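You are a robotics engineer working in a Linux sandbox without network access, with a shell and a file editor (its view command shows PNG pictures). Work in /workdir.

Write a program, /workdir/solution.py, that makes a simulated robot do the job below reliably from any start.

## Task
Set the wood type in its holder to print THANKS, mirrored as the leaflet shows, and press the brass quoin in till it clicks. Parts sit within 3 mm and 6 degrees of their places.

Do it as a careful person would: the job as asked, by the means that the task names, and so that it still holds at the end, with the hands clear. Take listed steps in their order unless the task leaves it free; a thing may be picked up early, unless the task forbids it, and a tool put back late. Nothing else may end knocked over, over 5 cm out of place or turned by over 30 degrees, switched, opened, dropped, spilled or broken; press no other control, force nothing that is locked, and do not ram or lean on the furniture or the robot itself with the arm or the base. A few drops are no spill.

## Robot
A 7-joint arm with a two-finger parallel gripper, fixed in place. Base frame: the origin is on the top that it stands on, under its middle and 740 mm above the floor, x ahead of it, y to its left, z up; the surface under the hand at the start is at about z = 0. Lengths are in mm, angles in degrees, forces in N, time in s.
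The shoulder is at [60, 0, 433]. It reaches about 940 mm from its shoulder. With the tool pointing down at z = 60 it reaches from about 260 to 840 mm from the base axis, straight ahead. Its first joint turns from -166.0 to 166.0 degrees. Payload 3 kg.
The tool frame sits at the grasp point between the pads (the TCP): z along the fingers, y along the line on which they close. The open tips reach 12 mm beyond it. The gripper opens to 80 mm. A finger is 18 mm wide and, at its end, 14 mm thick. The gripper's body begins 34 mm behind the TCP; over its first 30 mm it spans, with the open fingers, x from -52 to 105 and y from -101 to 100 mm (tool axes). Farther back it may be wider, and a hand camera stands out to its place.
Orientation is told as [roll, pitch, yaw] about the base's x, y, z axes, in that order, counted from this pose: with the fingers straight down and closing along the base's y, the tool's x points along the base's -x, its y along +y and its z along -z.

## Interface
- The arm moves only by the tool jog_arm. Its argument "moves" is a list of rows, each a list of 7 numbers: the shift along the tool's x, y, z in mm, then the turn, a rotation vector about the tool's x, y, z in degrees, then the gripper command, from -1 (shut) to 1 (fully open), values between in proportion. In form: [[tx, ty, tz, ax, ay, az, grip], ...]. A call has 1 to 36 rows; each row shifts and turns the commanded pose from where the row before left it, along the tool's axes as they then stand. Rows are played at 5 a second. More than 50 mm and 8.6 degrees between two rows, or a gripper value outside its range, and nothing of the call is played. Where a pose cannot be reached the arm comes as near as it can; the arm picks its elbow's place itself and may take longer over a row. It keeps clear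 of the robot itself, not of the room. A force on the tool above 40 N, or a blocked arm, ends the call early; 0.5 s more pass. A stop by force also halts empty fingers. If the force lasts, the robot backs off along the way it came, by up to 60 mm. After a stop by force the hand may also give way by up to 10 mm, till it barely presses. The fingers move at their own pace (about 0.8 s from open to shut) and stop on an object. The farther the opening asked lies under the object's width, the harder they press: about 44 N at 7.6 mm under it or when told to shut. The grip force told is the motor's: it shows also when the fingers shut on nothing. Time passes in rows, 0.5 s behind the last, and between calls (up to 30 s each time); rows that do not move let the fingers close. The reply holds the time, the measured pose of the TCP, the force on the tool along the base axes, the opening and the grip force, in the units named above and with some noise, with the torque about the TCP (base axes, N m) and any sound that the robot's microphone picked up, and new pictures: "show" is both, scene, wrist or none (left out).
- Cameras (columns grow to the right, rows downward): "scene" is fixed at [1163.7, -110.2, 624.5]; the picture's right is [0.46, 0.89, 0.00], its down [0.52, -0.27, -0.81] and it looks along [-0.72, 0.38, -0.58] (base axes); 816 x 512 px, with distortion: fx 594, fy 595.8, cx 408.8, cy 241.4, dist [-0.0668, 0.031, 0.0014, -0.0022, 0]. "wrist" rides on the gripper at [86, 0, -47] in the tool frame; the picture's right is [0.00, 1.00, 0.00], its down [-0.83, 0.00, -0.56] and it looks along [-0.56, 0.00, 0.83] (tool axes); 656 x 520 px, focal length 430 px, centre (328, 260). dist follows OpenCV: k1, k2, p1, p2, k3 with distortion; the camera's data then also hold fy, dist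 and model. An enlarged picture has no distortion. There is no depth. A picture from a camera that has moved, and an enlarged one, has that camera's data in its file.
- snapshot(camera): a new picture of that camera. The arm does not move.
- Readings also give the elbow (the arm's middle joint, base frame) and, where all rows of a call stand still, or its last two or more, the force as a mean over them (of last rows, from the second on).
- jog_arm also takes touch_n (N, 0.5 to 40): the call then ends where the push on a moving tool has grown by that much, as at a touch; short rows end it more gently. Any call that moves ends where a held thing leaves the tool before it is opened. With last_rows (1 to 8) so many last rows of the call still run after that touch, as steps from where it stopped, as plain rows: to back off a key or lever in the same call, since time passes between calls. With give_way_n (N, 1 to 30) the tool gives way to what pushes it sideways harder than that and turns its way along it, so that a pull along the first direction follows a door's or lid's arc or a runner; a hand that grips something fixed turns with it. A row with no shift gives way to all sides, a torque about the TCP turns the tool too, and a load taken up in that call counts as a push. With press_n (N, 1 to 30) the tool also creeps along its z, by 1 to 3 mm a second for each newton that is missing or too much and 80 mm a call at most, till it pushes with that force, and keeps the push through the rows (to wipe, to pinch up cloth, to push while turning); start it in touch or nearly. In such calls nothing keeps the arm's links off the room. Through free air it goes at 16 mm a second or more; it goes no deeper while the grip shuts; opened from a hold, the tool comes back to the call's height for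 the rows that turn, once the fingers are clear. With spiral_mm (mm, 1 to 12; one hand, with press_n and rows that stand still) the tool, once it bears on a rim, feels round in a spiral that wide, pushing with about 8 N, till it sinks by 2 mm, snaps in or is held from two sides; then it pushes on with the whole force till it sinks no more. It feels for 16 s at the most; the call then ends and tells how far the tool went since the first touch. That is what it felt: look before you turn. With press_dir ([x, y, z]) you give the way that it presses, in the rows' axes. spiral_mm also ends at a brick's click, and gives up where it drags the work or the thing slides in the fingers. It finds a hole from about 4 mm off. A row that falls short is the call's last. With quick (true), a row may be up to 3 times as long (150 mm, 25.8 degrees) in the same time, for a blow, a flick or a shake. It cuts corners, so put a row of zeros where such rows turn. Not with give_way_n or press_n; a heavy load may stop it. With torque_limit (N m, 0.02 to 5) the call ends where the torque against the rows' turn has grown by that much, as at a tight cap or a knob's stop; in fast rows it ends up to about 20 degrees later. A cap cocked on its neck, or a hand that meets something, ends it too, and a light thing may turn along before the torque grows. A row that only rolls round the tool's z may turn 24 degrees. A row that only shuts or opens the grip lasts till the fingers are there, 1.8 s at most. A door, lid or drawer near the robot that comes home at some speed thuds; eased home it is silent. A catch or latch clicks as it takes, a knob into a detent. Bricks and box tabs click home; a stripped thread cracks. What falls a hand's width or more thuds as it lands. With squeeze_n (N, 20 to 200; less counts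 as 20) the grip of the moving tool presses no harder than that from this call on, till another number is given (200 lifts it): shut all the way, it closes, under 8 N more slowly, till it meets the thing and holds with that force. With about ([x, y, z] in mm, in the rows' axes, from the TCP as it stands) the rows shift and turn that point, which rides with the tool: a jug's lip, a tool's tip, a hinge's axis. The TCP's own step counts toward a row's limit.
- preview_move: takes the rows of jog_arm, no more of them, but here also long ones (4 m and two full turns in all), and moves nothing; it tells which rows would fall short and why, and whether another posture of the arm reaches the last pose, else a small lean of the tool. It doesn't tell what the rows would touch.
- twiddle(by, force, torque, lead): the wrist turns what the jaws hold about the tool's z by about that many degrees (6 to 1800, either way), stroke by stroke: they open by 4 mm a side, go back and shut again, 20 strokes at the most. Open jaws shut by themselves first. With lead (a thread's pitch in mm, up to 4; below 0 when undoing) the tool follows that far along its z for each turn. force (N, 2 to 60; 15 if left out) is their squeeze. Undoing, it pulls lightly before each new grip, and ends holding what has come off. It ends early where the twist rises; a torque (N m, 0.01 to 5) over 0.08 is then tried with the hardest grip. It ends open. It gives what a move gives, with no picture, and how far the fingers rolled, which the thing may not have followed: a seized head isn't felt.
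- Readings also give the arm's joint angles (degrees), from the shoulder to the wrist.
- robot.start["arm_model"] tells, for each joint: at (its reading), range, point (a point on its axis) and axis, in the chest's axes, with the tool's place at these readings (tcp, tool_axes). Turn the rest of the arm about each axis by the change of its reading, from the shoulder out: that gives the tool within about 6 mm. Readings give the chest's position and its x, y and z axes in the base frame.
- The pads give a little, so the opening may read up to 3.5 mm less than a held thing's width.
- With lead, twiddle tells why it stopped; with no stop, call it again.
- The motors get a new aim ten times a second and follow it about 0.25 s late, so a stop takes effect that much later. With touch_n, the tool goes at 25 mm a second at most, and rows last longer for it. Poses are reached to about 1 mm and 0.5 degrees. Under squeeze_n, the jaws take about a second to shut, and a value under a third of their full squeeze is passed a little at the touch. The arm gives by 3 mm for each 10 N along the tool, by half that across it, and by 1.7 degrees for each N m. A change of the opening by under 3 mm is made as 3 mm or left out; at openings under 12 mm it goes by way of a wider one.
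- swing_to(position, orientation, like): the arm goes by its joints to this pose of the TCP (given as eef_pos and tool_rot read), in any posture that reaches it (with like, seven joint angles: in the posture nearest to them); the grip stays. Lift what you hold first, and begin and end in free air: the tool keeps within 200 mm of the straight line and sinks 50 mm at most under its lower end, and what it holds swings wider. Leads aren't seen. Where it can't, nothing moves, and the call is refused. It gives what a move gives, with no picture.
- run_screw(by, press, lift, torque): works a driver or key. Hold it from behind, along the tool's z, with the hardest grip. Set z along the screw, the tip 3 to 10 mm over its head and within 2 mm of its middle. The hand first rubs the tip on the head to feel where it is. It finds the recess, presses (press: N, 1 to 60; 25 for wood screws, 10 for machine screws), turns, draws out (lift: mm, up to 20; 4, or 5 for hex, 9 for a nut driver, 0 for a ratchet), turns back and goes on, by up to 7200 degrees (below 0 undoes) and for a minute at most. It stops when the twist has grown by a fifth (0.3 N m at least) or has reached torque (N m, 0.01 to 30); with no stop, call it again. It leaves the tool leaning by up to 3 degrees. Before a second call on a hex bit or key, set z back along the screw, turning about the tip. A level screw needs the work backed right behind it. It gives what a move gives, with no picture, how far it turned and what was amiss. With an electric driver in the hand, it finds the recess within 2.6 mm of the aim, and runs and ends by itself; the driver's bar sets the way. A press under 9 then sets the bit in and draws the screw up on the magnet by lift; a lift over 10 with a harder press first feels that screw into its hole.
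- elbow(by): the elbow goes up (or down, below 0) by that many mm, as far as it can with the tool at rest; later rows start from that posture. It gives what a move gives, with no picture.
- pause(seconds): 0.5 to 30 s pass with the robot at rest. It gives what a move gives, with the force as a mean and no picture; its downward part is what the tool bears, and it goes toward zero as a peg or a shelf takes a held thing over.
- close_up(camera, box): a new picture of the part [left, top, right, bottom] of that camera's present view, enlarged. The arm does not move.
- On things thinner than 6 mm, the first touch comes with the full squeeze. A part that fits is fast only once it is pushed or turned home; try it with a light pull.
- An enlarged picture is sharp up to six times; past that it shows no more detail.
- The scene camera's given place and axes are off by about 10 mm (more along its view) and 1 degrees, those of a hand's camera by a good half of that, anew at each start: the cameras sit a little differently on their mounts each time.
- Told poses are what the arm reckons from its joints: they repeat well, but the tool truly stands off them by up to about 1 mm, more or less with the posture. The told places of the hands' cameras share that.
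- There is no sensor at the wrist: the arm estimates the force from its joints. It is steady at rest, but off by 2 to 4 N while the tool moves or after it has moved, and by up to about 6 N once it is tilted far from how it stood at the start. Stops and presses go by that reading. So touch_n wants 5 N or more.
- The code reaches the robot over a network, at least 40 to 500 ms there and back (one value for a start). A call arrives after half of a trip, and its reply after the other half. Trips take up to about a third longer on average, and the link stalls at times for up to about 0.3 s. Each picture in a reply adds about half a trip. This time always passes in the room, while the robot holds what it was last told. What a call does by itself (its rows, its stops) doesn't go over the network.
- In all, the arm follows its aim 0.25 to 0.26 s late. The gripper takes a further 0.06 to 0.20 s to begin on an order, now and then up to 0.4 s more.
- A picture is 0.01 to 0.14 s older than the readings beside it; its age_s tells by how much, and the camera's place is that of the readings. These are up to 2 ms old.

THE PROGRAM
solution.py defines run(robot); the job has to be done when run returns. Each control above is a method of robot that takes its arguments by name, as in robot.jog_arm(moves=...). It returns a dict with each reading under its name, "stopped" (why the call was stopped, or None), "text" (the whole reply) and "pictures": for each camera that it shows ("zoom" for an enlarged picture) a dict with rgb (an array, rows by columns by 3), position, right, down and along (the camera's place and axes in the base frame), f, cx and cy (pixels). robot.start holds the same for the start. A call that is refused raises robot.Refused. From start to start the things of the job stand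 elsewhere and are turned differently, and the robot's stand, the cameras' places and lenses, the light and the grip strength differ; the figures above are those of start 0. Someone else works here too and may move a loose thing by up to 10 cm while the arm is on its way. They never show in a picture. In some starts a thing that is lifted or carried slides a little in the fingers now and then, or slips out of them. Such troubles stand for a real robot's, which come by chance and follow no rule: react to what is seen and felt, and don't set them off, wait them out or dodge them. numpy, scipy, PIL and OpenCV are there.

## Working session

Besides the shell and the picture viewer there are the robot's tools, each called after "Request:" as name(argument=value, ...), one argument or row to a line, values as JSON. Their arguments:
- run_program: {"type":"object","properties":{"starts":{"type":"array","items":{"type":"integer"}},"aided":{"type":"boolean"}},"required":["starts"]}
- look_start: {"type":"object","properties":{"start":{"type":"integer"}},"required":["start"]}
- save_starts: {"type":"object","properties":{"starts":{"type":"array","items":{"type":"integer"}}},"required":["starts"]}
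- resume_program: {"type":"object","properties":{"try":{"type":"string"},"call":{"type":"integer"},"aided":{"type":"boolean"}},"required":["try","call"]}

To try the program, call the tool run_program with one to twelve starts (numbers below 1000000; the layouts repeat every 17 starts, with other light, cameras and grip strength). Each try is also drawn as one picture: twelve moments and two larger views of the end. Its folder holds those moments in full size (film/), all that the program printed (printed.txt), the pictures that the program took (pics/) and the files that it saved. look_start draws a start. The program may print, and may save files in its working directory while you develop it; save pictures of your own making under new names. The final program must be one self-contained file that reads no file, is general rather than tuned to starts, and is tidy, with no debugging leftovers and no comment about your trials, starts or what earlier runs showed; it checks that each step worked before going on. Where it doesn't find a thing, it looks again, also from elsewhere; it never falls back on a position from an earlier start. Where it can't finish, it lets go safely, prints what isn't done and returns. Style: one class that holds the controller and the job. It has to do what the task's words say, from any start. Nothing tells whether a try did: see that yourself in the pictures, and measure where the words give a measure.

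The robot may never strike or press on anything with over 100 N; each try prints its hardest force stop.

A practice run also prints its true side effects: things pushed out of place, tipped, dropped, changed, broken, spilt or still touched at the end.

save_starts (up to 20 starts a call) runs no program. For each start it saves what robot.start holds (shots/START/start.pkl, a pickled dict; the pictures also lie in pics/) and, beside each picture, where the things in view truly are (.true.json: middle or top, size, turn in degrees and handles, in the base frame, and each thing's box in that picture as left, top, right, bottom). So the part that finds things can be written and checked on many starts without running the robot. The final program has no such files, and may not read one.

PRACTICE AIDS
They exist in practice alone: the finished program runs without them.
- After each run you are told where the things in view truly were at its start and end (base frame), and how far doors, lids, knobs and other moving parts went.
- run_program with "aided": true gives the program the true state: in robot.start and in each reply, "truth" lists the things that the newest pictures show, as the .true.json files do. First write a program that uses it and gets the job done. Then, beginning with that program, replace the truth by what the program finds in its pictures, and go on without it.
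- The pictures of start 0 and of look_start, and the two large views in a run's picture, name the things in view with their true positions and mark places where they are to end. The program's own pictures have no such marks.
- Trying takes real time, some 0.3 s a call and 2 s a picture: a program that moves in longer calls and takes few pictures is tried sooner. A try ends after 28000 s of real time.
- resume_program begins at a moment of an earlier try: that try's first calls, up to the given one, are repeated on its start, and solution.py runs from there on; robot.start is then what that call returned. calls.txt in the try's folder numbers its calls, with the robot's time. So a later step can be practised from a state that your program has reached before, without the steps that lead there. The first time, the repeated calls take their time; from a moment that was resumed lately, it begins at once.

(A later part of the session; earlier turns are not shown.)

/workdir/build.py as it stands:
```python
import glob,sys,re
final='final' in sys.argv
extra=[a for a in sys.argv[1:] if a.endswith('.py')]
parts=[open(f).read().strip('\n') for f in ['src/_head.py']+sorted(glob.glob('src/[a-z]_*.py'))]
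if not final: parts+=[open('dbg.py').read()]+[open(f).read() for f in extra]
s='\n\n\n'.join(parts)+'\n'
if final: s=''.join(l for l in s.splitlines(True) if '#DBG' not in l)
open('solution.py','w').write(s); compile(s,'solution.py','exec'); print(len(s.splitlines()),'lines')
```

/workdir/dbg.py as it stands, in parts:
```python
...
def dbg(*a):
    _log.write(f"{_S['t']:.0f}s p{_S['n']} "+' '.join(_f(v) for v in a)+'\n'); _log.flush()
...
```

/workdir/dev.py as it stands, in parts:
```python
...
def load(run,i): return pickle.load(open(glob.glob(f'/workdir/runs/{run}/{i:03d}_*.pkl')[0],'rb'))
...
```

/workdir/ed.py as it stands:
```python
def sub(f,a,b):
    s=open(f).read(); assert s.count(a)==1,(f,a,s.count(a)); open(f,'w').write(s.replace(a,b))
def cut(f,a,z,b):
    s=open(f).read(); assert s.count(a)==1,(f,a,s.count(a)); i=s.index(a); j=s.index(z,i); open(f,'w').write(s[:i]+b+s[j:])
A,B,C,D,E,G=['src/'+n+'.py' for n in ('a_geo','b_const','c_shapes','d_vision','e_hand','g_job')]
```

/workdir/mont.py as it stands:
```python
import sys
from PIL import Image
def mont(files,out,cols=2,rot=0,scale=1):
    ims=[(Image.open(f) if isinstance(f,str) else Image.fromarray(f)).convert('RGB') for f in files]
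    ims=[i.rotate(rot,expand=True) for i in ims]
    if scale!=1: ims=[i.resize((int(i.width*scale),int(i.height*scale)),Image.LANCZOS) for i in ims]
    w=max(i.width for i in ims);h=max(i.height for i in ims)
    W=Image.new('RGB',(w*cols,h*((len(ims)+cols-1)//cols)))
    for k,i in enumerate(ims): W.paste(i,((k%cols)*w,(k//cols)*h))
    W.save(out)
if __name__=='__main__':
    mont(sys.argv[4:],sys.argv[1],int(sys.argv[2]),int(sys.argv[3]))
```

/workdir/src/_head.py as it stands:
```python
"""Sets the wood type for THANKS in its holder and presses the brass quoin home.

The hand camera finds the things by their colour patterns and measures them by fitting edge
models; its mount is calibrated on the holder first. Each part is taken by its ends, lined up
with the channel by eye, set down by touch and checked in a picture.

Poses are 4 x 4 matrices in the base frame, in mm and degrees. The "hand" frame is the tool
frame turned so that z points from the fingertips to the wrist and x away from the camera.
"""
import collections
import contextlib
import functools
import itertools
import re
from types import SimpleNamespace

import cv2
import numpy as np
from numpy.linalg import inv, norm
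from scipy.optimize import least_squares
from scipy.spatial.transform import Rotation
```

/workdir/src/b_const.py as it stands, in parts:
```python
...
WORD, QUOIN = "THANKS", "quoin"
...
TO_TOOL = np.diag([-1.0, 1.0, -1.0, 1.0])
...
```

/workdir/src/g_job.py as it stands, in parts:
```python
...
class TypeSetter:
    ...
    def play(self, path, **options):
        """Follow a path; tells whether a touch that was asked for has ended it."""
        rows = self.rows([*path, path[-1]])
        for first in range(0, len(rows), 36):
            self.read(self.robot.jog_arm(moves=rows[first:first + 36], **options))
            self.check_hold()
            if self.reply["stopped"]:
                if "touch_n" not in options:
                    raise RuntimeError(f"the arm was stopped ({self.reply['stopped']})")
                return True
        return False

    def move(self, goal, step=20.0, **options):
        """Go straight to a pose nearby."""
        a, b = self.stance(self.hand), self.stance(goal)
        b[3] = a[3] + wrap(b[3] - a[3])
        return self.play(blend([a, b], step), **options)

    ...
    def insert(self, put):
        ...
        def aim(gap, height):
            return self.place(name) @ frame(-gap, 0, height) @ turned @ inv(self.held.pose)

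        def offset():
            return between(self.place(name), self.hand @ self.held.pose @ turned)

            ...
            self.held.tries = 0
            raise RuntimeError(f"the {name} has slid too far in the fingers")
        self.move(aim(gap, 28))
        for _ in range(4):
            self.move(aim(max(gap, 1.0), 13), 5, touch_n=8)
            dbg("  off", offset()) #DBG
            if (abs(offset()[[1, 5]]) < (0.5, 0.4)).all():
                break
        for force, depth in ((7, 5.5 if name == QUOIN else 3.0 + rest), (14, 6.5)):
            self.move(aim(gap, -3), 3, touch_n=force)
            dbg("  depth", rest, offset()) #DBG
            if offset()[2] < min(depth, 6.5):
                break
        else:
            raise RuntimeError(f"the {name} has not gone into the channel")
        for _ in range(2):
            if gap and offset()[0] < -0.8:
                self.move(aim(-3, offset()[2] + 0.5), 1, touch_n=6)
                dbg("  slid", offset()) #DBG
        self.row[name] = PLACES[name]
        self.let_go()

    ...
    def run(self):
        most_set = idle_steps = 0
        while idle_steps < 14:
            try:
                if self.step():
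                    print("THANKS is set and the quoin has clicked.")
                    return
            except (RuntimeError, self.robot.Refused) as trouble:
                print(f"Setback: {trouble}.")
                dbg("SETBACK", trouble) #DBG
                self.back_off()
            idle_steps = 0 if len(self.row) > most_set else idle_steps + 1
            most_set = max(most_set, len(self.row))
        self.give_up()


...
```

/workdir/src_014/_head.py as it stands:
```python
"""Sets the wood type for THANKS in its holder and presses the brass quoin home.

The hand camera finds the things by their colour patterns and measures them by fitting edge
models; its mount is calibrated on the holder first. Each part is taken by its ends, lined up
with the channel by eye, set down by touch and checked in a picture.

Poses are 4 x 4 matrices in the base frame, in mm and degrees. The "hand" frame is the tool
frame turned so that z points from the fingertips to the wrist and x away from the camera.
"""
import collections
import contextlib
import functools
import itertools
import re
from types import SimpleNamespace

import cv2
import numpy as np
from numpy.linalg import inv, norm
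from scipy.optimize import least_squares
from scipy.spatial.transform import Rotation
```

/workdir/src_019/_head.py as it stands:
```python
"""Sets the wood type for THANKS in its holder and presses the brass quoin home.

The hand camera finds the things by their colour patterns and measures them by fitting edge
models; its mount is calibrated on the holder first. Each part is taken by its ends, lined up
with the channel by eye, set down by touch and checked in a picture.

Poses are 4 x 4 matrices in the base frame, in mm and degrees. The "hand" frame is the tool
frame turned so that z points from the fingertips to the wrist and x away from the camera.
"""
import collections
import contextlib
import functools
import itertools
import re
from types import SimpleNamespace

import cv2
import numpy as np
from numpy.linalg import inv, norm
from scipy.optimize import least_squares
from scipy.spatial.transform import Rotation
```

```bash
cd /workdir; cat ins.py mkres.py stress.py dbg.py lg.sh tl.sh; python3 ins.py 025_start321 025_start307 | cut -c1-200
```

```text
import sys,re,glob
for run in sys.argv[1:]:
    print('==',run); cur=None; last=''
    for l in open(f'runs/{run}/log.txt'):
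        w=l.split()
        if l.startswith('      .'): last=l; continue
        if ' plan ' in l: name=w[3]; pitch=l.split('[')[1].split(']')[0].split()[4]
        if 'held fit' in l:
            if cur: print(cur)
            q=re.findall(r'\[(.*?)\]',l); cur=f"{w[1]} {name[0]} p{float(pitch):.0f} yaw{last.split('[')[2].split(',')[2].split(']')[0]} held {w[4]} y{q[0].split()[1]}"
        elif cur and 'holder fit' in l and 'hol' not in cur:
            q=re.findall(r'\[(.*?)\]',l)[0].split(); cur+=f" hol {w[4]} y{q[1]} z{q[2]} a{q[5]}"
        elif cur and ' off ' in l:
            q=re.findall(r'\[(.*?)\]',l)[0].split(); off=f" off y{q[1]} a{q[5]}"
        elif cur and (' depth ' in l or ' slid ' in l):
            q=re.findall(r'\[(.*?)\]',l)[0].split(); cur+=off+f" | {'s ' if 'slid' in l else ''}y{q[1]} z{q[2]}"; off=''
        elif cur and 'SETBACK' in l and 'channel' in l: cur+=' FAIL'
    print(cur)
import sys,pickle,numpy as np
run,n=sys.argv[1],int(sys.argv[2]); st=pickle.load(open(f'runs/{run}/v{n:03d}.pkl','rb'))
def lit(v):
    if isinstance(v,np.ndarray): return f'np.array({v.tolist()})'
    if isinstance(v,dict): return '{'+','.join(f'{k!r}:{lit(x)}' for k,x in v.items())+'}'
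    if isinstance(v,list): return '['+','.join(map(lit,v))+']'
    return repr(v.item()) if isinstance(v,np.generic) else repr(v)
code=sys.argv[3] if len(sys.argv)>3 else 's.run()'
if code.endswith('.py'): code=open(code).read()
open('res.py','w').write(f'''
def run(robot):
    s=TypeSetter(robot); s.mount={lit(st['mount'])}; s.holder={lit(st['holder'])}; s.leaflet={lit(st['leaflet'])}; s.loose={lit(st['loose'])}; s.row={lit(st['row'])}
    s.opening=robot.start['grip_width']; s.surveyed=True; s.bare={lit(st['bare'])}; s.trail={lit(st['trail'])}
    s.trays={lit(st.get('trays',[]))}; s.current={lit(st.get('current'))}
    held={lit(st['held'])}
    if held: s.held=SimpleNamespace(**held); s.opening=held['span']-9
'''+''.join('    '+l+'\n' for l in code.splitlines()))
import random
class Stress(TypeSetter):
    def deliver(self):
        name=self.held.name
        if not hasattr(self,'todo'):
            self.rnd=random.Random(int(abs(self.robot.start['eef_pos'][0])*10)); self.todo=self.rnd.sample(list(WORD),2)+[QUOIN]
        if name in self.todo and self.held.tries==2:
            self.todo.remove(name); r=self.rnd
            mode=r.choice(['tray','early','early','way','holder'])
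            a=self.hand; puts=self.puts(name,self.held.pose,2.0)
            if puts:
                b=lifted(puts[0],HOVER+5); k={'tray':0,'way':r.uniform(.3,.85),'holder':r.uniform(.88,1),'early':min(1,r.uniform(30,130)/norm((a-b)[:3,3]))}[mode]
                for _ in range(8):
                    g=frame(*(a[:3,3]*(1-k)+b[:3,3]*k+(r.uniform(-12,12),r.uniform(-12,12),0)),heading(b if k>.5 else a)+r.uniform(-15,15),r.uniform(10,45),r.uniform(-8,8))
                    try: self.travel(g); break
                    except RuntimeError: pass
                dbg('STRESS drop',name,mode,self.stance(self.hand)); print('drop',name,mode)
                h,self.held=self.held,None; self.set_fingers(70); self.held=h; self.reply['grip_width']=0; self.check_hold()
        super().deliver()
def run(robot):
    Stress(robot).run()
import pickle
_S={'n':0,'t':0,'im':None,'v':True}
def _f(a):
    if isinstance(a,np.ndarray) and a.shape==(4,4): return f"<{a[0,3]:.1f} {a[1,3]:.1f} {a[2,3]:.1f} y{heading(a):.1f}>"
    if isinstance(a,np.ndarray): return '['+' '.join(f'{v:.1f}' for v in a.ravel())+']'
    if isinstance(a,(float,np.floating)): return f'{a:.2f}'
    return str(a)
_log=open('log.txt','w')
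def dbg(*a):
    _log.write(f"{_S['t']:.0f}s p{_S['n']} "+' '.join(_f(v) for v in a)+'\n'); _log.flush()
def trace(s,r):
    _S['t']=r['time_s']
    known={'stopped','time_s','eef_pos','tool_rot','wrist_force','wrist_torque','grip_width','grip_force','joint angles','elbow','chest position','chest axes','arm_model','text','pictures','truth','mean force','joints allow a turn about the tool\'s z of'}
    extra={k:v for k,v in r.items() if k not in known and not k.startswith('stop')}
    _log.write(f"      . {r['time_s']} {r['eef_pos']} {r['tool_rot']} F{r['wrist_force']} w{r['grip_width']} g{r['grip_force']} q{[round(v) for v in r['joint angles']]}\n")
    if r['stopped'] or extra: dbg('   !',(r['stopped'] or '').replace('the force on the tool changed by as much as was asked','touch').replace("; the commanded pose now lies on the row's line, as far along as the tool got",''),extra or '','F',r['wrist_force'],'w',r['grip_width'])
def keep(s,view):
    _S['n']+=1
    _S['im']=cv2.resize(np.clip(view.rgb-12,0,255).astype(np.uint8),None,fx=2,fy=2,interpolation=cv2.INTER_CUBIC)
    pickle.dump(dict(told=view.told,mount=s.mount,holder=s.holder,row=dict(s.row),held=s.held and dict(vars(s.held)),loose=dict(s.loose),width=s.reply['grip_width'],leaflet=s.leaflet,bare=list(s.bare),trail=dict(s.trail),trays=list(s.trays),current=s.current),open(f"v{_S['n']:03d}.pkl",'wb'))
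def show(view,shape,pose):
    seen=probe([view],shape,pose,1)
    if seen is not None:
        for u in seen.pixels: cv2.circle(_S['im'],tuple((((u+.5)*2-.5)*16).astype(int)),18,(255,0,0),-1,cv2.LINE_AA,4)
    cv2.imwrite(f"o{_S['n']:03d}.jpg",_S['im'][...,::-1],[1,80])
#!/bin/bash
# lg.sh run [pattern]
grep -v '^      \.' runs/$1/log.txt | grep -E "${2:-.}" | cut -c1-${3:-170}
#!/bin/bash
# tl.sh run from-pattern nlines
./lg.sh $1 '.' ${4:-140} | sed -n "/$2/,\$p" | grep -vE ' row | holder |part [EY] |at pick|preview' | awk '/option/{if(c++)next;print;next}{c=0;print}' | head -${3:-25}
== 025_start321
p11 T p0 yaw -125.9 held 0.27 y0.2 hol 0.86 y0.0 z-0.1 a0.0 off y0.2 a0.1 | y0.9 z8.8 | y0.8 z8.7 FAIL
p12 T p0 yaw -126.2 held 0.28 y0.1 hol 0.86 y0.1 z0.2 a-0.0 off y-0.1 a0.1 | y0.0 z7.7 | y-0.1 z7.6 FAIL
p19 T p0 yaw 54.0 held 0.72 y-0.2 hol 0.89 y-0.1 z-0.1 a-0.0 off y0.2 a0.0 | y0.0 z7.6 | y0.0 z7.5 FAIL
p20 T p0 yaw 54.0 held 0.74 y0.0 hol 0.88 y0.2 z0.0 a0.1 off y-0.1 a-0.0 | y0.4 z8.0 | y0.4 z7.7 FAIL
p24 T p0 yaw 53.7 held 0.81 y-0.2 hol 0.87 y-0.0 z0.3 a0.0 off y0.4 a0.2 | y-0.2 z6.9 | y-0.4 z0.4 | s y-0.5 z0.6 | s y-0.3 z0.7
p27 H p0 yaw 54.1 held 0.69 y-0.2 hol 0.88 y-0.0 z0.3 a0.0 off y-0.0 a-0.0 | y-0.0 z6.6 | y-0.2 z6.1 | s y0.4 z7.5
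p30 A p0 yaw -125.7 held 0.76 y0.2 hol 0.80 y0.1 z0.1 a-0.0 off y0.1 a-0.3 | y-0.2 z5.8 | y-0.0 z-0.3 | s y0.0 z-0.3
p33 N p8 yaw 54.0 held 0.88 y0.2 hol 0.81 y0.0 z0.2 a0.1 off y0.1 a0.0 | y-0.5 z6.2 | y-0.1 z-0.4 | s y-0.2 z-0.3
p42 K p0 yaw -126.1 held 0.61 y0.2 hol 0.76 y0.0 z0.1 a-0.0 off y-0.2 a-0.0 | y-0.4 z0.5 | s y-0.1 z1.3
p53 S p0 yaw 54.1 held 0.61 y0.1 hol 0.79 y-0.1 z0.2 a0.1 off y-0.1 a0.1 | y-0.1 z7.8 | y-0.4 z7.2 FAIL
p54 S p0 yaw 54.1 held 0.57 y-0.0 hol 0.80 y-0.0 z-0.1 a-0.1 off y0.2 a-0.3 | y0.2 z8.4 | y0.2 z7.9 FAIL
p58 S p0 yaw 54.2 held 0.69 y0.2 hol 0.75 y0.6 z0.4 a0.1 off y-0.3 a-0.4 | y0.2 z7.7 | y-0.0 z7.5 FAIL
p59 S p0 yaw 54.4 held 0.74 y0.0 hol 0.71 y-0.4 z-0.2 a-0.0 off y0.3 a-0.1 | y0.6 z8.0 | y-0.6 z0.8 | s y-0.2 z1.2
p72 q p0 yaw 53.8 held 0.83 y0.1 hol 0.81 y0.5 z0.4 a0.1 off y-0.1 a-0.1 | y0.9 z7.7 | y-0.3 z1.0
== 025_start307
p17 T p0 yaw 78.2 held 0.83 y-0.1 hol 0.90 y0.1 z-0.4 a-0.0 off y-0.3 a-0.0 | y-0.5 z1.6 | s y-0.5 z1.9
p20 H p0 yaw -101.6 held 0.84 y0.0 hol 0.81 y-0.1 z-0.1 a-0.0 off y-0.3 a-0.3 | y-0.1 z0.9 | s y-0.2 z1.3
p23 A p0 yaw -101.6 held 0.72 y0.0 hol 0.82 y-0.1 z-0.2 a0.0 off y0.1 a0.2 | y0.3 z7.9 | y0.1 z7.9 FAIL
p24 A p0 yaw -102.1 held 0.76 y0.0 hol 0.81 y-0.3 z-0.0 a-0.0 off y-0.3 a0.1 | y-0.4 z6.9 | y-0.2 z0.7 | s y-0.2 z0.8 | s y-0.3 z1.2
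p27 N p15 yaw -101.4 held 0.82 y-0.0 hol 0.91 y0.2 z-0.1 a0.0 off y-0.5 a-0.2 | y-0.0 z6.9 | y-0.0 z6.8 FAIL
p28 N p15 yaw -101.9 held 0.85 y-0.0 hol 0.89 y-0.3 z-0.1 a-0.0 off y0.2 a-0.0 | y-0.3 z-0.2 | s y-0.3 z-0.1
p31 K p0 yaw -101.5 held 0.70 y-0.0 hol 0.84 y0.1 z-0.3 a-0.0 off y-0.1 a-0.1 | y0.2 z7.7 | y0.2 z7.7 FAIL
p32 K p0 yaw -101.9 held 0.62 y0.0 hol 0.84 y0.2 z0.1 a0.0 off y-0.0 a-0.1 | y0.2 z7.5 | y0.2 z7.6 FAIL
p36 K p0 yaw -101.8 held 0.67 y0.1 hol 0.87 y0.0 z-0.1 a-0.0 off y-0.3 a0.1 | y0.6 z6.9 | y0.3 z6.5 | s y-0.2 z6.7
p52 S p0 yaw 78.6 held 0.70 y-0.1 hol 0.81 y-0.2 z-0.1 a-0.0 off y0.1 a-0.1 | y0.3 z7.3 | y0.1 z6.8 FAIL
p53 S p0 yaw 78.6 held 0.70 y0.1 hol 0.81 y0.2 z-0.1 a-0.0 off y-0.2 a0.2 | y-0.3 z6.5 | y-0.3 z6.6 FAIL
p57 S p0 yaw 78.0 held 0.65 y-0.0 hol 0.85 y-0.1 z0.1 a-0.0 off y-0.1 a-0.3 | y-0.4 z6.4 | y-0.3 z0.1 | s y-0.1 z0.2 | s y-0.2 z0.5
p65 q p0 yaw 78.4 held 0.80 y-0.1 hol 0.78 y-0.3 z0.1 a0.1 off y0.2 a0.2 | y-0.2 z0.6
```

```bash
cd /workdir; cat dev.py | head -60; ls shots/0/pics; python3 -c "
import json
d=json.load(open('shots/0/pics/000_scene.true.json'))
print(type(d)); 
for t in (d if isinstance(d,list) else d.get('things',d)): print(t)
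" | cut -c1-300
```

```text
import functools, collections, contextlib, re, itertools, pickle, glob, json
import numpy as np, cv2
from numpy.linalg import inv, norm
from scipy.spatial.transform import Rotation
from scipy.optimize import least_squares
from mont import mont
exec(open('/workdir/src/a_geo.py').read())
def load(run,i): return pickle.load(open(glob.glob(f'/workdir/runs/{run}/{i:03d}_*.pkl')[0],'rb'))
from types import SimpleNamespace
np.set_printoptions(suppress=True,linewidth=200)
for _f in sorted(glob.glob('/workdir/src/[b-f]_*.py')): exec(open(_f).read())
def overlay(view,shape,pose,k=1,im=None,col=(255,0,0)):
    if im is None: im=cv2.resize(np.clip(view.rgb-12,0,255).astype(np.uint8),None,fx=k,fy=k,interpolation=cv2.INTER_CUBIC)
    s=probe([view],shape,pose,1)
    if s is not None:
        for u in s.pixels: cv2.circle(im,tuple((((u+.5)*k-.5)*16).astype(int)),10,col,-1,cv2.LINE_AA,4)
    return im
def truth(s):
    T={}
    for c in('scene','wrist'):
        for t in json.load(open(f'/workdir/shots/{s}/pics/000_{c}.true.json'))['things']:
            n=t['name']; n=n.split()[1].upper() if n.startswith('letter') else ('qtray' if n=='quoin tray' else n.split()[-1]); T[n]=t
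    return T
def rv(run,n):
    """the n-th look of a run: view, state"""
    d=f'/workdir/runs/{run}'; st=pickle.load(open(f'{d}/v{n:03d}.pkl','rb'))
    for f in sorted(glob.glob(f'{d}/pics/*_wrist.json')):
        j=json.load(open(f))
        if norm(np.array(j['position'])-st['told'][:3,3])<0.01: break
    else: raise KeyError(n)
    j['rgb']=cv2.imread(f[:-5]+'.png')[...,::-1]; j.setdefault('f',429.5)
    v=make_view(j,st['mount']); st['hand']=v.told@inv(CAMERA)
    return covered(v,[(st['hand'],b) for b in finger_boxes(st['width'])],6),SimpleNamespace(**st)
def dbg(*a): print(*[(np.round(v[:3,3],1) if getattr(v,'shape',0)==(4,4) else round(v,2) if isinstance(v,float) else v) for v in a])
000_scene.json
000_scene.png
000_scene.true.json
000_wrist.json
000_wrist.png
000_wrist.true.json
<class 'dict'>
{'name': 'iron type holder', 'centre': [533.0, 275.0, 11.0], 'size': [211.0, 84.0, 21.0], 'yaw': -90.0, 'tilt': 0, 'foot_top_z': [0.0, 21.0], 'box': [389, 255, 529, 328]}
{'name': 'letter t block', 'centre': [291.0, 242.0, 18.0], 'size': [25.0, 42.0, 23.0], 'yaw': 36.0, 'tilt': 0, 'foot_top_z': [6.0, 29.0], 'box': [367, 205, 390, 228]}
{'name': 'letter h block', 'centre': [718.0, 191.0, 18.0], 'size': [27.0, 42.0, 23.0], 'yaw': 10.0, 'tilt': 0, 'foot_top_z': [6.0, 29.0], 'box': [456, 365, 495, 403]}
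{'name': 'letter a block', 'centre': [249.0, 315.0, 18.0], 'size': [30.0, 42.0, 23.0], 'yaw': 25.0, 'tilt': 0, 'foot_top_z': [6.0, 29.0], 'box': [391, 185, 417, 207]}
{'name': 'letter n block', 'centre': [184.0, 280.0, 18.0], 'size': [28.0, 42.0, 23.0], 'yaw': 35.0, 'tilt': 0, 'foot_top_z': [6.0, 29.0], 'box': [363, 175, 385, 197]}
{'name': 'letter k block', 'centre': [712.0, 278.0, 18.0], 'size': [26.0, 42.0, 23.0], 'yaw': 3.0, 'tilt': 0, 'foot_top_z': [6.0, 29.0], 'box': [509, 342, 547, 376]}
{'name': 'letter s block', 'centre': [813.0, 204.0, 18.0], 'size': [24.0, 42.0, 23.0], 'yaw': 5.0, 'tilt': 0, 'foot_top_z': [6.0, 29.0], 'box': [505, 415, 547, 455]}
{'name': 'brass quoin', 'centre': [762.0, 227.0, 17.0], 'size': [16.0, 42.0, 21.0], 'yaw': 8.0, 'tilt': 0, 'foot_top_z': [6.0, 27.0], 'box': [501, 381, 534, 412]}
{'name': 'wood type leaflet', 'centre': [496.0, 550.0, 133.0], 'size': [420.0, 193.0, 265.0], 'yaw': 5.0, 'tilt': 0, 'foot_top_z': [0.0, 265.0], 'box': [468, 54, 746, 323]}
{'name': 'wood type tray', 'centre': [240.0, 261.0, 8.0], 'size': [180.0, 200.0, 16.0], 'yaw': 31.0, 'tilt': 0, 'foot_top_z': [0.0, 16.0], 'box': [308, 170, 442, 247]}
{'name': 'letter e block', 'centre': [226.0, 206.0, 18.0], 'size': [23.0, 42.0, 23.0], 'yaw': 28.0, 'tilt': 0, 'foot_top_z': [6.0, 29.0], 'box': [336, 193, 360, 216]}
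```

```bash
cd /workdir; sed -n '/p11 /,/p13 /p' runs/025_start321/log.txt | cut -c1-220 | head -50; grep -n "" runs/025_start321/calls.txt | sed -n 55,90p | cut -c1-140
```

```text
93s p11   held fit 0.27 0.67 102 [-0.7 0.2 0.4 -0.0 0.8 0.0] [-1.0 0.1 -0.6 -0.0 0.2 0.0]
93s p11   holder fit 0.86 287 [0.0 0.0 -0.1 0.0 0.0 0.0]
      . 94.5 [496.0, -234.7, 62.1] [-0.3, 0.0, -126.4] F[0.4, 0.5, -0.5] w41.2 g32.3 q[21, 52, -41, 125, 72, 33, 50]
      . 96.0 [497.5, -235.3, 47.7] [0.1, -0.4, -125.9] F[1.8, -0.2, 0.4] w41.2 g32.8 q[21, 54, -40, 124, 75, 32, 48]
96s p11   off [-3.3 0.2 13.2 0.1 -0.4 0.1]
      . 97.5 [498.2, -235.4, 43.3] [0.3, -0.1, -125.7] F[1.4, -0.7, -0.2] w41.2 g32.5 q[20, 55, -39, 123, 76, 32, 48]
98s p11    ! stopped in row 4: touch  F [1.4, -0.7, -0.2] w 41.20
98s p11   depth 0 [-3.8 0.9 8.8 0.3 -0.1 0.3]
      . 98.8 [498.3, -235.4, 43.2] [-0.1, 0.2, -126.2] F[0.7, -0.3, 0.3] w41.2 g32.5 q[20, 55, -39, 123, 75, 32, 48]
99s p11    ! stopped in row 3: touch  F [0.7, -0.3, 0.3] w 41.20
99s p11   depth 0 [-3.9 0.8 8.7 -0.1 0.2 -0.2]
99s p11 SETBACK the T has not gone into the channel
      . 100.3 [497.9, -235.7, 84.6] [-0.1, 0.2, -126.2] F[1.9, 0.4, -1.6] w41.2 g32.4 q[23, 49, -44, 127, 70, 34, 51]
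      . 101.8 [498.0, -235.6, 86.9] [-0.1, 0.2, -126.2] F[1.0, -0.1, -1.4] w41.2 g32.6 q[24, 49, -44, 127, 70, 34, 52]
      . 103.0 [498.0, -235.6, 86.9] [-0.1, 0.2, -126.2] F[1.2, -0.1, -1.2] w41.2 g32.5 q[23, 49, -44, 127, 70, 34, 52]
103s p12   held fit 0.28 0.79 102 [-0.7 0.1 0.5 0.0 0.9 -0.0] [-0.6 0.1 -0.7 0.0 0.1 -0.0]
103s p12   holder fit 0.86 285 [0.1 0.1 0.2 0.0 0.0 -0.0]
      . 104.7 [496.0, -234.9, 63.2] [0.3, -0.1, -125.8] F[0.2, 0.6, 0.0] w41.2 g32.1 q[21, 51, -41, 126, 73, 32, 49]
      . 106.4 [497.6, -234.8, 47.4] [-0.2, -0.2, -126.0] F[-0.2, -0.2, 0.9] w41.2 g32.7 q[20, 54, -39, 124, 74, 32, 49]
106s p12   off [-4.0 -0.1 12.7 -0.2 -0.2 0.1]
      . 108.0 [497.6, -235.1, 42.4] [-0.2, -0.1, -126.0] F[0.9, -0.5, 0.7] w41.2 g32.1 q[20, 55, -39, 123, 75, 32, 48]
108s p12    ! stopped in row 4: touch  F [0.9, -0.5, 0.7] w 41.20
108s p12   depth 0 [-3.8 0.0 7.7 -0.2 -0.1 0.1]
      . 109.3 [497.4, -235.2, 42.3] [-0.2, -0.2, -126.0] F[0.2, -0.3, 1.3] w41.2 g32.9 q[20, 55, -39, 123, 75, 32, 48]
109s p12    ! stopped in row 3: touch  F [0.2, -0.3, 1.3] w 41.20
109s p12   depth 0 [-3.6 -0.1 7.6 -0.2 -0.2 0.1]
109s p12 SETBACK the T has not gone into the channel
      . 110.8 [497.0, -235.7, 84.5] [-0.2, -0.2, -126.0] F[1.5, -0.1, -0.6] w41.2 g32.7 q[23, 49, -44, 127, 69, 34, 52]
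111s p12 set down T [425.7 -312.5 22.7 -120.0 1.0 0.0] 0.00
      . 113.4 [426.2, -312.0, 70.9] [0.4, 1.0, -120.2] F[-0.2, 1.2, 0.4] w41.2 g32.8 q[11, 50, -43, 128, 75, 33, 29]
      . 114.7 [425.8, -312.4, 40.3] [-0.1, 1.3, -119.7] F[0.0, -0.2, -0.4] w41.2 g32.1 q[8, 54, -39, 125, 78, 33, 26]
      . 117.0 [425.4, -313.1, 23.7] [-0.3, 1.2, -119.8] F[-0.6, 0.2, 0.7] w41.2 g33.0 q[7, 56, -37, 124, 80, 32, 26]
117s p12    ! stopped in row 8: touch  F [-0.6, 0.2, 0.7] w 41.20
      . 118.7 [425.4, -313.1, 23.7] [-0.3, 1.2, -119.8] F[-0.3, 0.2, -0.1] w52.0 g0.1 q[7, 56, -37, 124, 80, 32, 26]
      . 120.2 [425.4, -312.9, 43.7] [-0.3, 1.2, -119.8] F[-0.2, -0.3, -1.6] w52.0 g0.1 q[8, 53, -39, 126, 77, 33, 27]
      . 121.5 [425.2, -312.4, 81.9] [-0.3, 1.2, -119.8] F[1.7, -0.4, -1.4] w52.0 g0.1 q[11, 48, -43, 130, 72, 34, 30]
      . 123.5 [519.2, -214.7, 154.5] [0.0, 33.7, -120.0] F[1.3, -0.6, -1.6] w80.0 g0.1 q[6, 34, -39, 127, 74, 58, 31]
      . 124.7 [519.1, -214.9, 154.3] [0.0, 33.7, -120.0] F[1.3, -0.6, -1.4] w80.0 g0.1 q[6, 34, -39, 127, 74, 58, 31]
125s p13   holder 0.79 <540.5 -176.4 0.0 y-126.3>
55:55 97.5 s jog_arm
56:56 98.8 s jog_arm
57:57 100.3 s jog_arm
58:58 100.5 s preview_move
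59:59 100.7 s preview_move
60:60 101.8 s jog_arm
61:61 103.0 s pause
62:62 103.2 s snapshot
63:63 104.7 s jog_arm
64:64 106.4 s jog_arm
65:65 108.0 s jog_arm
66:66 109.3 s jog_arm
67:67 110.8 s jog_arm
68:68 111.5 s preview_move
69:69 111.7 s preview_move
70:70 113.4 s jog_arm
71:71 114.7 s jog_arm
72:72 117.0 s jog_arm
73:73 118.7 s jog_arm
74:74 120.2 s jog_arm
75:75 121.5 s jog_arm
76:76 121.7 s preview_move
77:77 123.5 s jog_arm
78:78 124.7 s pause
79:79 124.9 s snapshot
80:80 126.1 s preview_move
81:81 127.8 s jog_arm
82:82 129.0 s pause
83:83 129.2 s snapshot
84:84 130.8 s preview_move
85:85 131.0 s preview_move
86:86 132.9 s jog_arm
87:87 134.1 s pause
88:88 134.3 s snapshot
89:89 135.6 s jog_arm
90:90 135.8 s preview_move
```

```bash
cd /workdir; cp -r src src_025; cat > x.py <<'EOF'
from ed import *
sub(G,'''        for force, depth in ((7, 5.5 if name == QUOIN else 3.0 + rest), (14, 6.5)):
            self.move(aim(gap, -3), 3, touch_n=force)
            dbg("  depth", rest, offset()) #DBG
            if offset()[2] < min(depth, 6.5):
                break
        else:
            raise RuntimeError(f"the {name} has not gone into the channel")
''','''        depth = 5.0 if name == QUOIN else min(3.0 + rest, 6.0)
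        self.move(aim(gap, -3), 3, touch_n=7)
        dbg("  depth", rest, offset()) #DBG
        if offset()[2] > depth:
            down = [*map(float, -(self.hand @ TO_TOOL)[2, :3])]
            self.play([self.hand] * 2, press_n=11, press_dir=down, spiral_mm=2)
            dbg("  depth", rest, offset(), "spiral", self.reply["text"][:300].replace("\\n", " ")) #DBG
        if offset()[2] > depth:
            raise RuntimeError(f"the {name} has not gone into the channel")
''')
sub(G,'''                if "touch_n" not in options:
''','''                if not options:
''')
sub(G,'''"""Follow a path; tells whether a touch that was asked for has ended it."""''','''"""Follow a path; tells whether it has ended early, which only a move by feel may."""''')
EOF
python3 x.py; python3 build.py; grep -n "press_n" src/g_job.py
```

```text
1481 lines
502:                    self.move(end @ inv(top) @ self.hand, 4, press_n=9)
595:            self.play([self.hand] * 2, press_n=11, press_dir=down, spiral_mm=2)
```

Request:
run_program(
  starts=[321,307],
)

```text
start 321: the program ran to its end; ended at 364 s after 235 calls; force stops 0; side effects: none; picture: runs/026_start321/film.png
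truly, at the start (base frame, mm): iron type holder middle [540.0, -176.0, 11.0], turned -126.0 degrees; letter t block middle [344.0, -73.0, 18.0], turned -13.0 degrees; letter h block middle [628.0, -339.0, 18.0], turned -36.0 degrees; letter a block middle [372.0, 7.0, 18.0], turned -24.0 degrees; letter n block middle [302.0, 33.0, 18.0], turned -14.0 degrees; letter k block middle [686.0, -274.0, 18.0], turned -43.0 degrees; letter s block middle [703.0, -398.0, 18.0], turned -41.0 degrees; brass quoin middle [684.0, -345.0, 17.0], turned -38.0 degrees; wood type tray middle [325.0, -22.0, 8.0], turned -18.0 degrees; letter e block middle [274.0, -47.0, 18.0], turned -21.0 degrees; wood type leaflet middle [708.0, 43.0, 133.0], turned -53.0 degrees; quoin tray middle [691.0, -336.0, 8.0], turned -38.0 degrees; letter y block middle [751.0, -324.0, 18.0], turned -35.0 degrees
truly, at the end (base frame, mm): iron type holder middle [540.0, -176.0, 11.0], turned -126.0 degrees; letter t block middle [495.0, -238.0, 24.0], turned -126.0 degrees; letter h block middle [510.0, -217.0, 24.0], turned -126.0 degrees; letter a block middle [527.0, -194.0, 24.0], turned -126.0 degrees; letter n block middle [544.0, -171.0, 24.0], turned 54.0 degrees; letter k block middle [560.0, -149.0, 24.0], turned -126.0 degrees; letter s block middle [575.0, -128.0, 24.0], turned -126.0 degrees; brass quoin middle [587.0, -111.0, 23.0], turned -126.0 degrees; wood type leaflet middle [708.0, 43.0, 133.0], turned -53.0 degrees; quoin tray middle [691.0, -336.0, 8.0], turned -38.0 degrees; letter y block middle [751.0, -324.0, 18.0], turned -35.0 degrees; wood type tray middle [325.0, -22.0, 8.0], turned -18.0 degrees; letter e block middle [274.0, -47.0, 18.0], turned -21.0 degrees
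THANKS is set and the quoin has clicked.

start 307: the program ran to its end; ended at 346 s after 231 calls; force stops 0; side effects: none; picture: runs/026_start307/film.png
truly, at the start (base frame, mm): iron type holder middle [509.0, -169.0, 11.0], turned -102.0 degrees; letter t block middle [331.0, -75.0, 18.0], turned -13.0 degrees; letter h block middle [623.0, -407.0, 18.0], turned -31.0 degrees; letter a block middle [360.0, 5.0, 18.0], turned -24.0 degrees; letter n block middle [290.0, 31.0, 18.0], turned -14.0 degrees; letter k block middle [676.0, -337.0, 18.0], turned -38.0 degrees; letter s block middle [703.0, -459.0, 18.0], turned -36.0 degrees; brass quoin middle [680.0, -408.0, 17.0], turned -33.0 degrees; wood type leaflet middle [698.0, -15.0, 133.0], turned -40.0 degrees; wood type tray middle [312.0, -23.0, 8.0], turned -18.0 degrees; letter e block middle [262.0, -49.0, 18.0], turned -21.0 degrees; quoin tray middle [686.0, -398.0, 8.0], turned -33.0 degrees
truly, at the end (base frame, mm): iron type holder middle [509.0, -168.0, 11.0], turned -102.0 degrees; letter t block middle [493.0, -244.0, 24.0], turned -102.0 degrees; letter h block middle [498.0, -218.0, 24.0], turned -102.0 degrees; letter a block middle [504.0, -190.0, 24.0], turned -102.0 degrees; letter n block middle [510.0, -162.0, 24.0], turned -102.0 degrees; letter k block middle [516.0, -135.0, 24.0], turned -102.0 degrees; letter s block middle [521.0, -110.0, 24.0], turned -102.0 degrees; brass quoin middle [525.0, -89.0, 23.0], turned -102.0 degrees; wood type leaflet middle [698.0, -15.0, 133.0], turned -40.0 degrees; wood type tray middle [312.0, -23.0, 8.0], turned -18.0 degrees; letter e block middle [262.0, -49.0, 18.0], turned -21.0 degrees; quoin tray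 middle [686.0, -398.0, 8.0], turned -33.0 degrees; letter y block middle [745.0, -381.0, 18.0], turned -30.0 degrees
THANKS is set and the quoin has clicked.
```

```bash
cd /workdir; for r in 026_start321 026_start307; do ./lg.sh $r ' depth | slid |SETBACK|  ! ' 230 | grep -v 'touch  F'; done
```

```text
104s p11   depth 0 [-3.3 0.6 8.3 -0.1 0.0 -0.1]
107s p11    ! stopped in row 2: it sank and bears again, or is held from two sides; the commanded pose is now the measured one {'the tool went since the first touch': [-0.8, 0.8, -7.3]} F [-0.8, 0.7, 0.6] w 41.20
107s p11   depth 0 [-3.4 -0.4 0.5 0.2 0.2 -0.1] spiral time_s: 106.8 eef_pos: [497.5, -234.9, 35.2] tool_rot: [-0.2, -0.2, 53.9] wrist_force: [-0.8, 0.7, 0.6] mean force: [-1.82, 1.26, 7.32] wrist_torque: [-0.24, -0.15, 0.31] grip
109s p11   slid [1.1 -0.2 0.8 -0.3 0.1 -0.0]
145s p14   depth 0 [-3.9 0.1 0.2 0.0 -0.2 0.1]
148s p14   slid [1.3 0.1 0.5 -0.1 -0.1 0.1]
180s p17   depth 0 [-3.4 -0.2 0.6 -0.3 0.2 0.0]
182s p17   slid [2.3 -0.3 1.3 0.1 0.0 0.0]
218s p20   depth 0 [-4.5 -0.3 -0.1 -0.1 0.1 0.2]
220s p20   slid [1.7 -0.5 -0.2 -0.1 0.2 0.2]
252s p23   depth 0 [-3.0 0.1 7.3 0.0 0.2 -0.2]
269s p23    ! stopped in row 2: it sank and bears again, or is held from two sides; the commanded pose is now the measured one {'the tool went since the first touch': [-0.7, -0.2, 0.1]} F [0.8, -0.5, 0.1] w 41.20
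269s p23   depth 0 [-3.0 -0.9 0.5 -0.1 0.4 -1.0] spiral time_s: 268.6 eef_pos: [562.3, -145.1, 35.4] tool_rot: [0.1, -0.4, 53.1] wrist_force: [0.8, -0.5, 0.1] mean force: [-0.56, 0.56, 7.44] wrist_torque: [0.13, -0.05, 0.14] grip_
271s p23   slid [2.0 -0.4 0.6 0.1 0.1 0.0]
302s p26   depth 0 [-3.9 -0.4 6.9 -0.1 -0.1 0.2]
305s p26    ! stopped in row 2: it sank and bears again, or is held from two sides; the commanded pose is now the measured one {'the tool went since the first touch': [-0.5, -0.6, -6.3]} F [0.2, 1.0, 0.3] w 41.20
305s p26   depth 0 [-2.9 -0.3 0.2 -0.1 -0.4 0.2] spiral time_s: 304.7 eef_pos: [577.9, -124.5, 35.2] tool_rot: [0.1, 0.4, 54.2] wrist_force: [0.2, 1.0, 0.3] mean force: [-0.68, 0.93, 5.29] wrist_torque: [-0.19, -0.03, 0.06] grip_w
307s p26   slid [1.9 -0.3 0.5 -0.1 0.4 0.3]
339s p29   depth 0 [0.0 -0.1 3.2 -0.0 0.1 0.1]
358s p31    ! stopped in row 9: touch {'heard': 'snap'} F [-0.5, -0.7, 1.1] w 0.00
102s p11   depth 0 [-4.2 0.4 7.7 -0.0 0.3 0.2]
104s p11    ! stopped in row 2: it sank and bears again, or is held from two sides; the commanded pose is now the measured one {'the tool went since the first touch': [-0.7, -0.1, -6.6]} F [-0.2, 0.3, 1.2] w 41.00
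104s p11   depth 0 [-3.8 -0.4 0.8 -0.1 -0.0 0.1] spiral time_s: 104.4 eef_pos: [494.0, -239.9, 35.3] tool_rot: [-0.1, 0.0, -101.7] wrist_force: [-0.2, 0.3, 1.2] mean force: [-1.24, 1.51, 6.92] wrist_torque: [-0.06, -0.08, -0.05] g
107s p11   slid [0.4 -0.5 0.8 -0.1 0.3 0.1]
138s p14   depth 0 [-4.8 -0.2 0.5 -0.1 0.1 -0.2]
140s p14   slid [0.4 -0.2 0.7 -0.1 0.4 0.0]
171s p17   depth 0 [-3.7 -0.1 6.7 -0.3 0.2 -0.2]
177s p17    ! stopped in row 2: it sank and bears again, or is held from two sides; the commanded pose is now the measured one {'the tool went since the first touch': [-1.1, 0.0, 0.1]} F [-0.5, 2.1, 2.6] w 41.00
177s p17   depth 0 [-3.5 -1.2 -0.1 -0.1 -0.0 0.3] spiral time_s: 177.0 eef_pos: [504.7, -186.0, 34.4] tool_rot: [-0.1, 0.0, -101.5] wrist_force: [-0.5, 2.1, 2.6] mean force: [-1.71, 1.72, 6.82] wrist_torque: [-0.23, -0.03, -0.1] g
179s p17   slid [0.9 -0.9 0.1 -0.4 0.2 0.2]
211s p20   depth 0 [-2.5 -0.7 0.5 -0.1 0.0 -0.2]
213s p20   slid [1.4 -0.3 0.3 -0.2 0.1 -0.0]
247s p23   depth 0 [-2.9 0.6 7.8 0.3 0.2 0.1]
250s p23    ! stopped in row 2: it sank and bears again, or is held from two sides; the commanded pose is now the measured one {'the tool went since the first touch': [-0.9, 0.5, -7.1]} F [-1.4, -0.5, 1.7] w 41.00
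250s p23   depth 0 [-3.6 -0.8 0.4 -0.5 -0.2 0.2] spiral time_s: 250.1 eef_pos: [516.6, -130.5, 34.9] tool_rot: [0.5, 0.2, 78.2] wrist_force: [-1.4, -0.5, 1.7] mean force: [-1.81, 0.34, 6.44] wrist_torque: [0.16, -0.2, 0.01] grip_w
252s p23   slid [1.5 -0.3 0.5 -0.1 -0.0 0.3]
283s p26   depth 0 [-2.9 -0.2 7.4 0.1 -0.1 -0.2]
286s p26    ! stopped in row 2: it sank and bears again, or is held from two sides; the commanded pose is now the measured one {'the tool went since the first touch': [-0.4, -0.1, -6.7]} F [0.3, 0.6, 1.5] w 41.00
286s p26   depth 0 [-3.2 -0.5 0.4 -0.3 0.2 0.1] spiral time_s: 286.0 eef_pos: [521.9, -106.2, 36.1] tool_rot: [0.3, 7.8, 78.2] wrist_force: [0.3, 0.6, 1.5] mean force: [-1.37, 0.4, 7.45] wrist_torque: [-0.1, 0.08, 0.01] grip_width
288s p26   slid [2.0 -0.3 0.5 0.1 0.0 0.0]
321s p29   depth 0 [-0.0 -0.4 1.5 0.0 0.0 0.1]
341s p31    ! stopped in row 9: touch {'heard': 'snap'} F [-0.5, 1.1, 0.8] w 0.00
```

```bash
cd /workdir; cat > x.py <<'EOF'
from ed import *
sub(G,'''            dbg("  depth", rest, offset(), "spiral", self.reply["text"][:300].replace("\\n", " ")) #DBG
''','''            dbg("  depth", rest, offset(), "spiral") #DBG
''')
sub(G,'''            except (RuntimeError, self.robot.Refused) as trouble:''','''            except (RuntimeError, ValueError, self.robot.Refused) as trouble:''')
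EOF
python3 x.py; python3 build.py stress.py
```

```text
1505 lines
```

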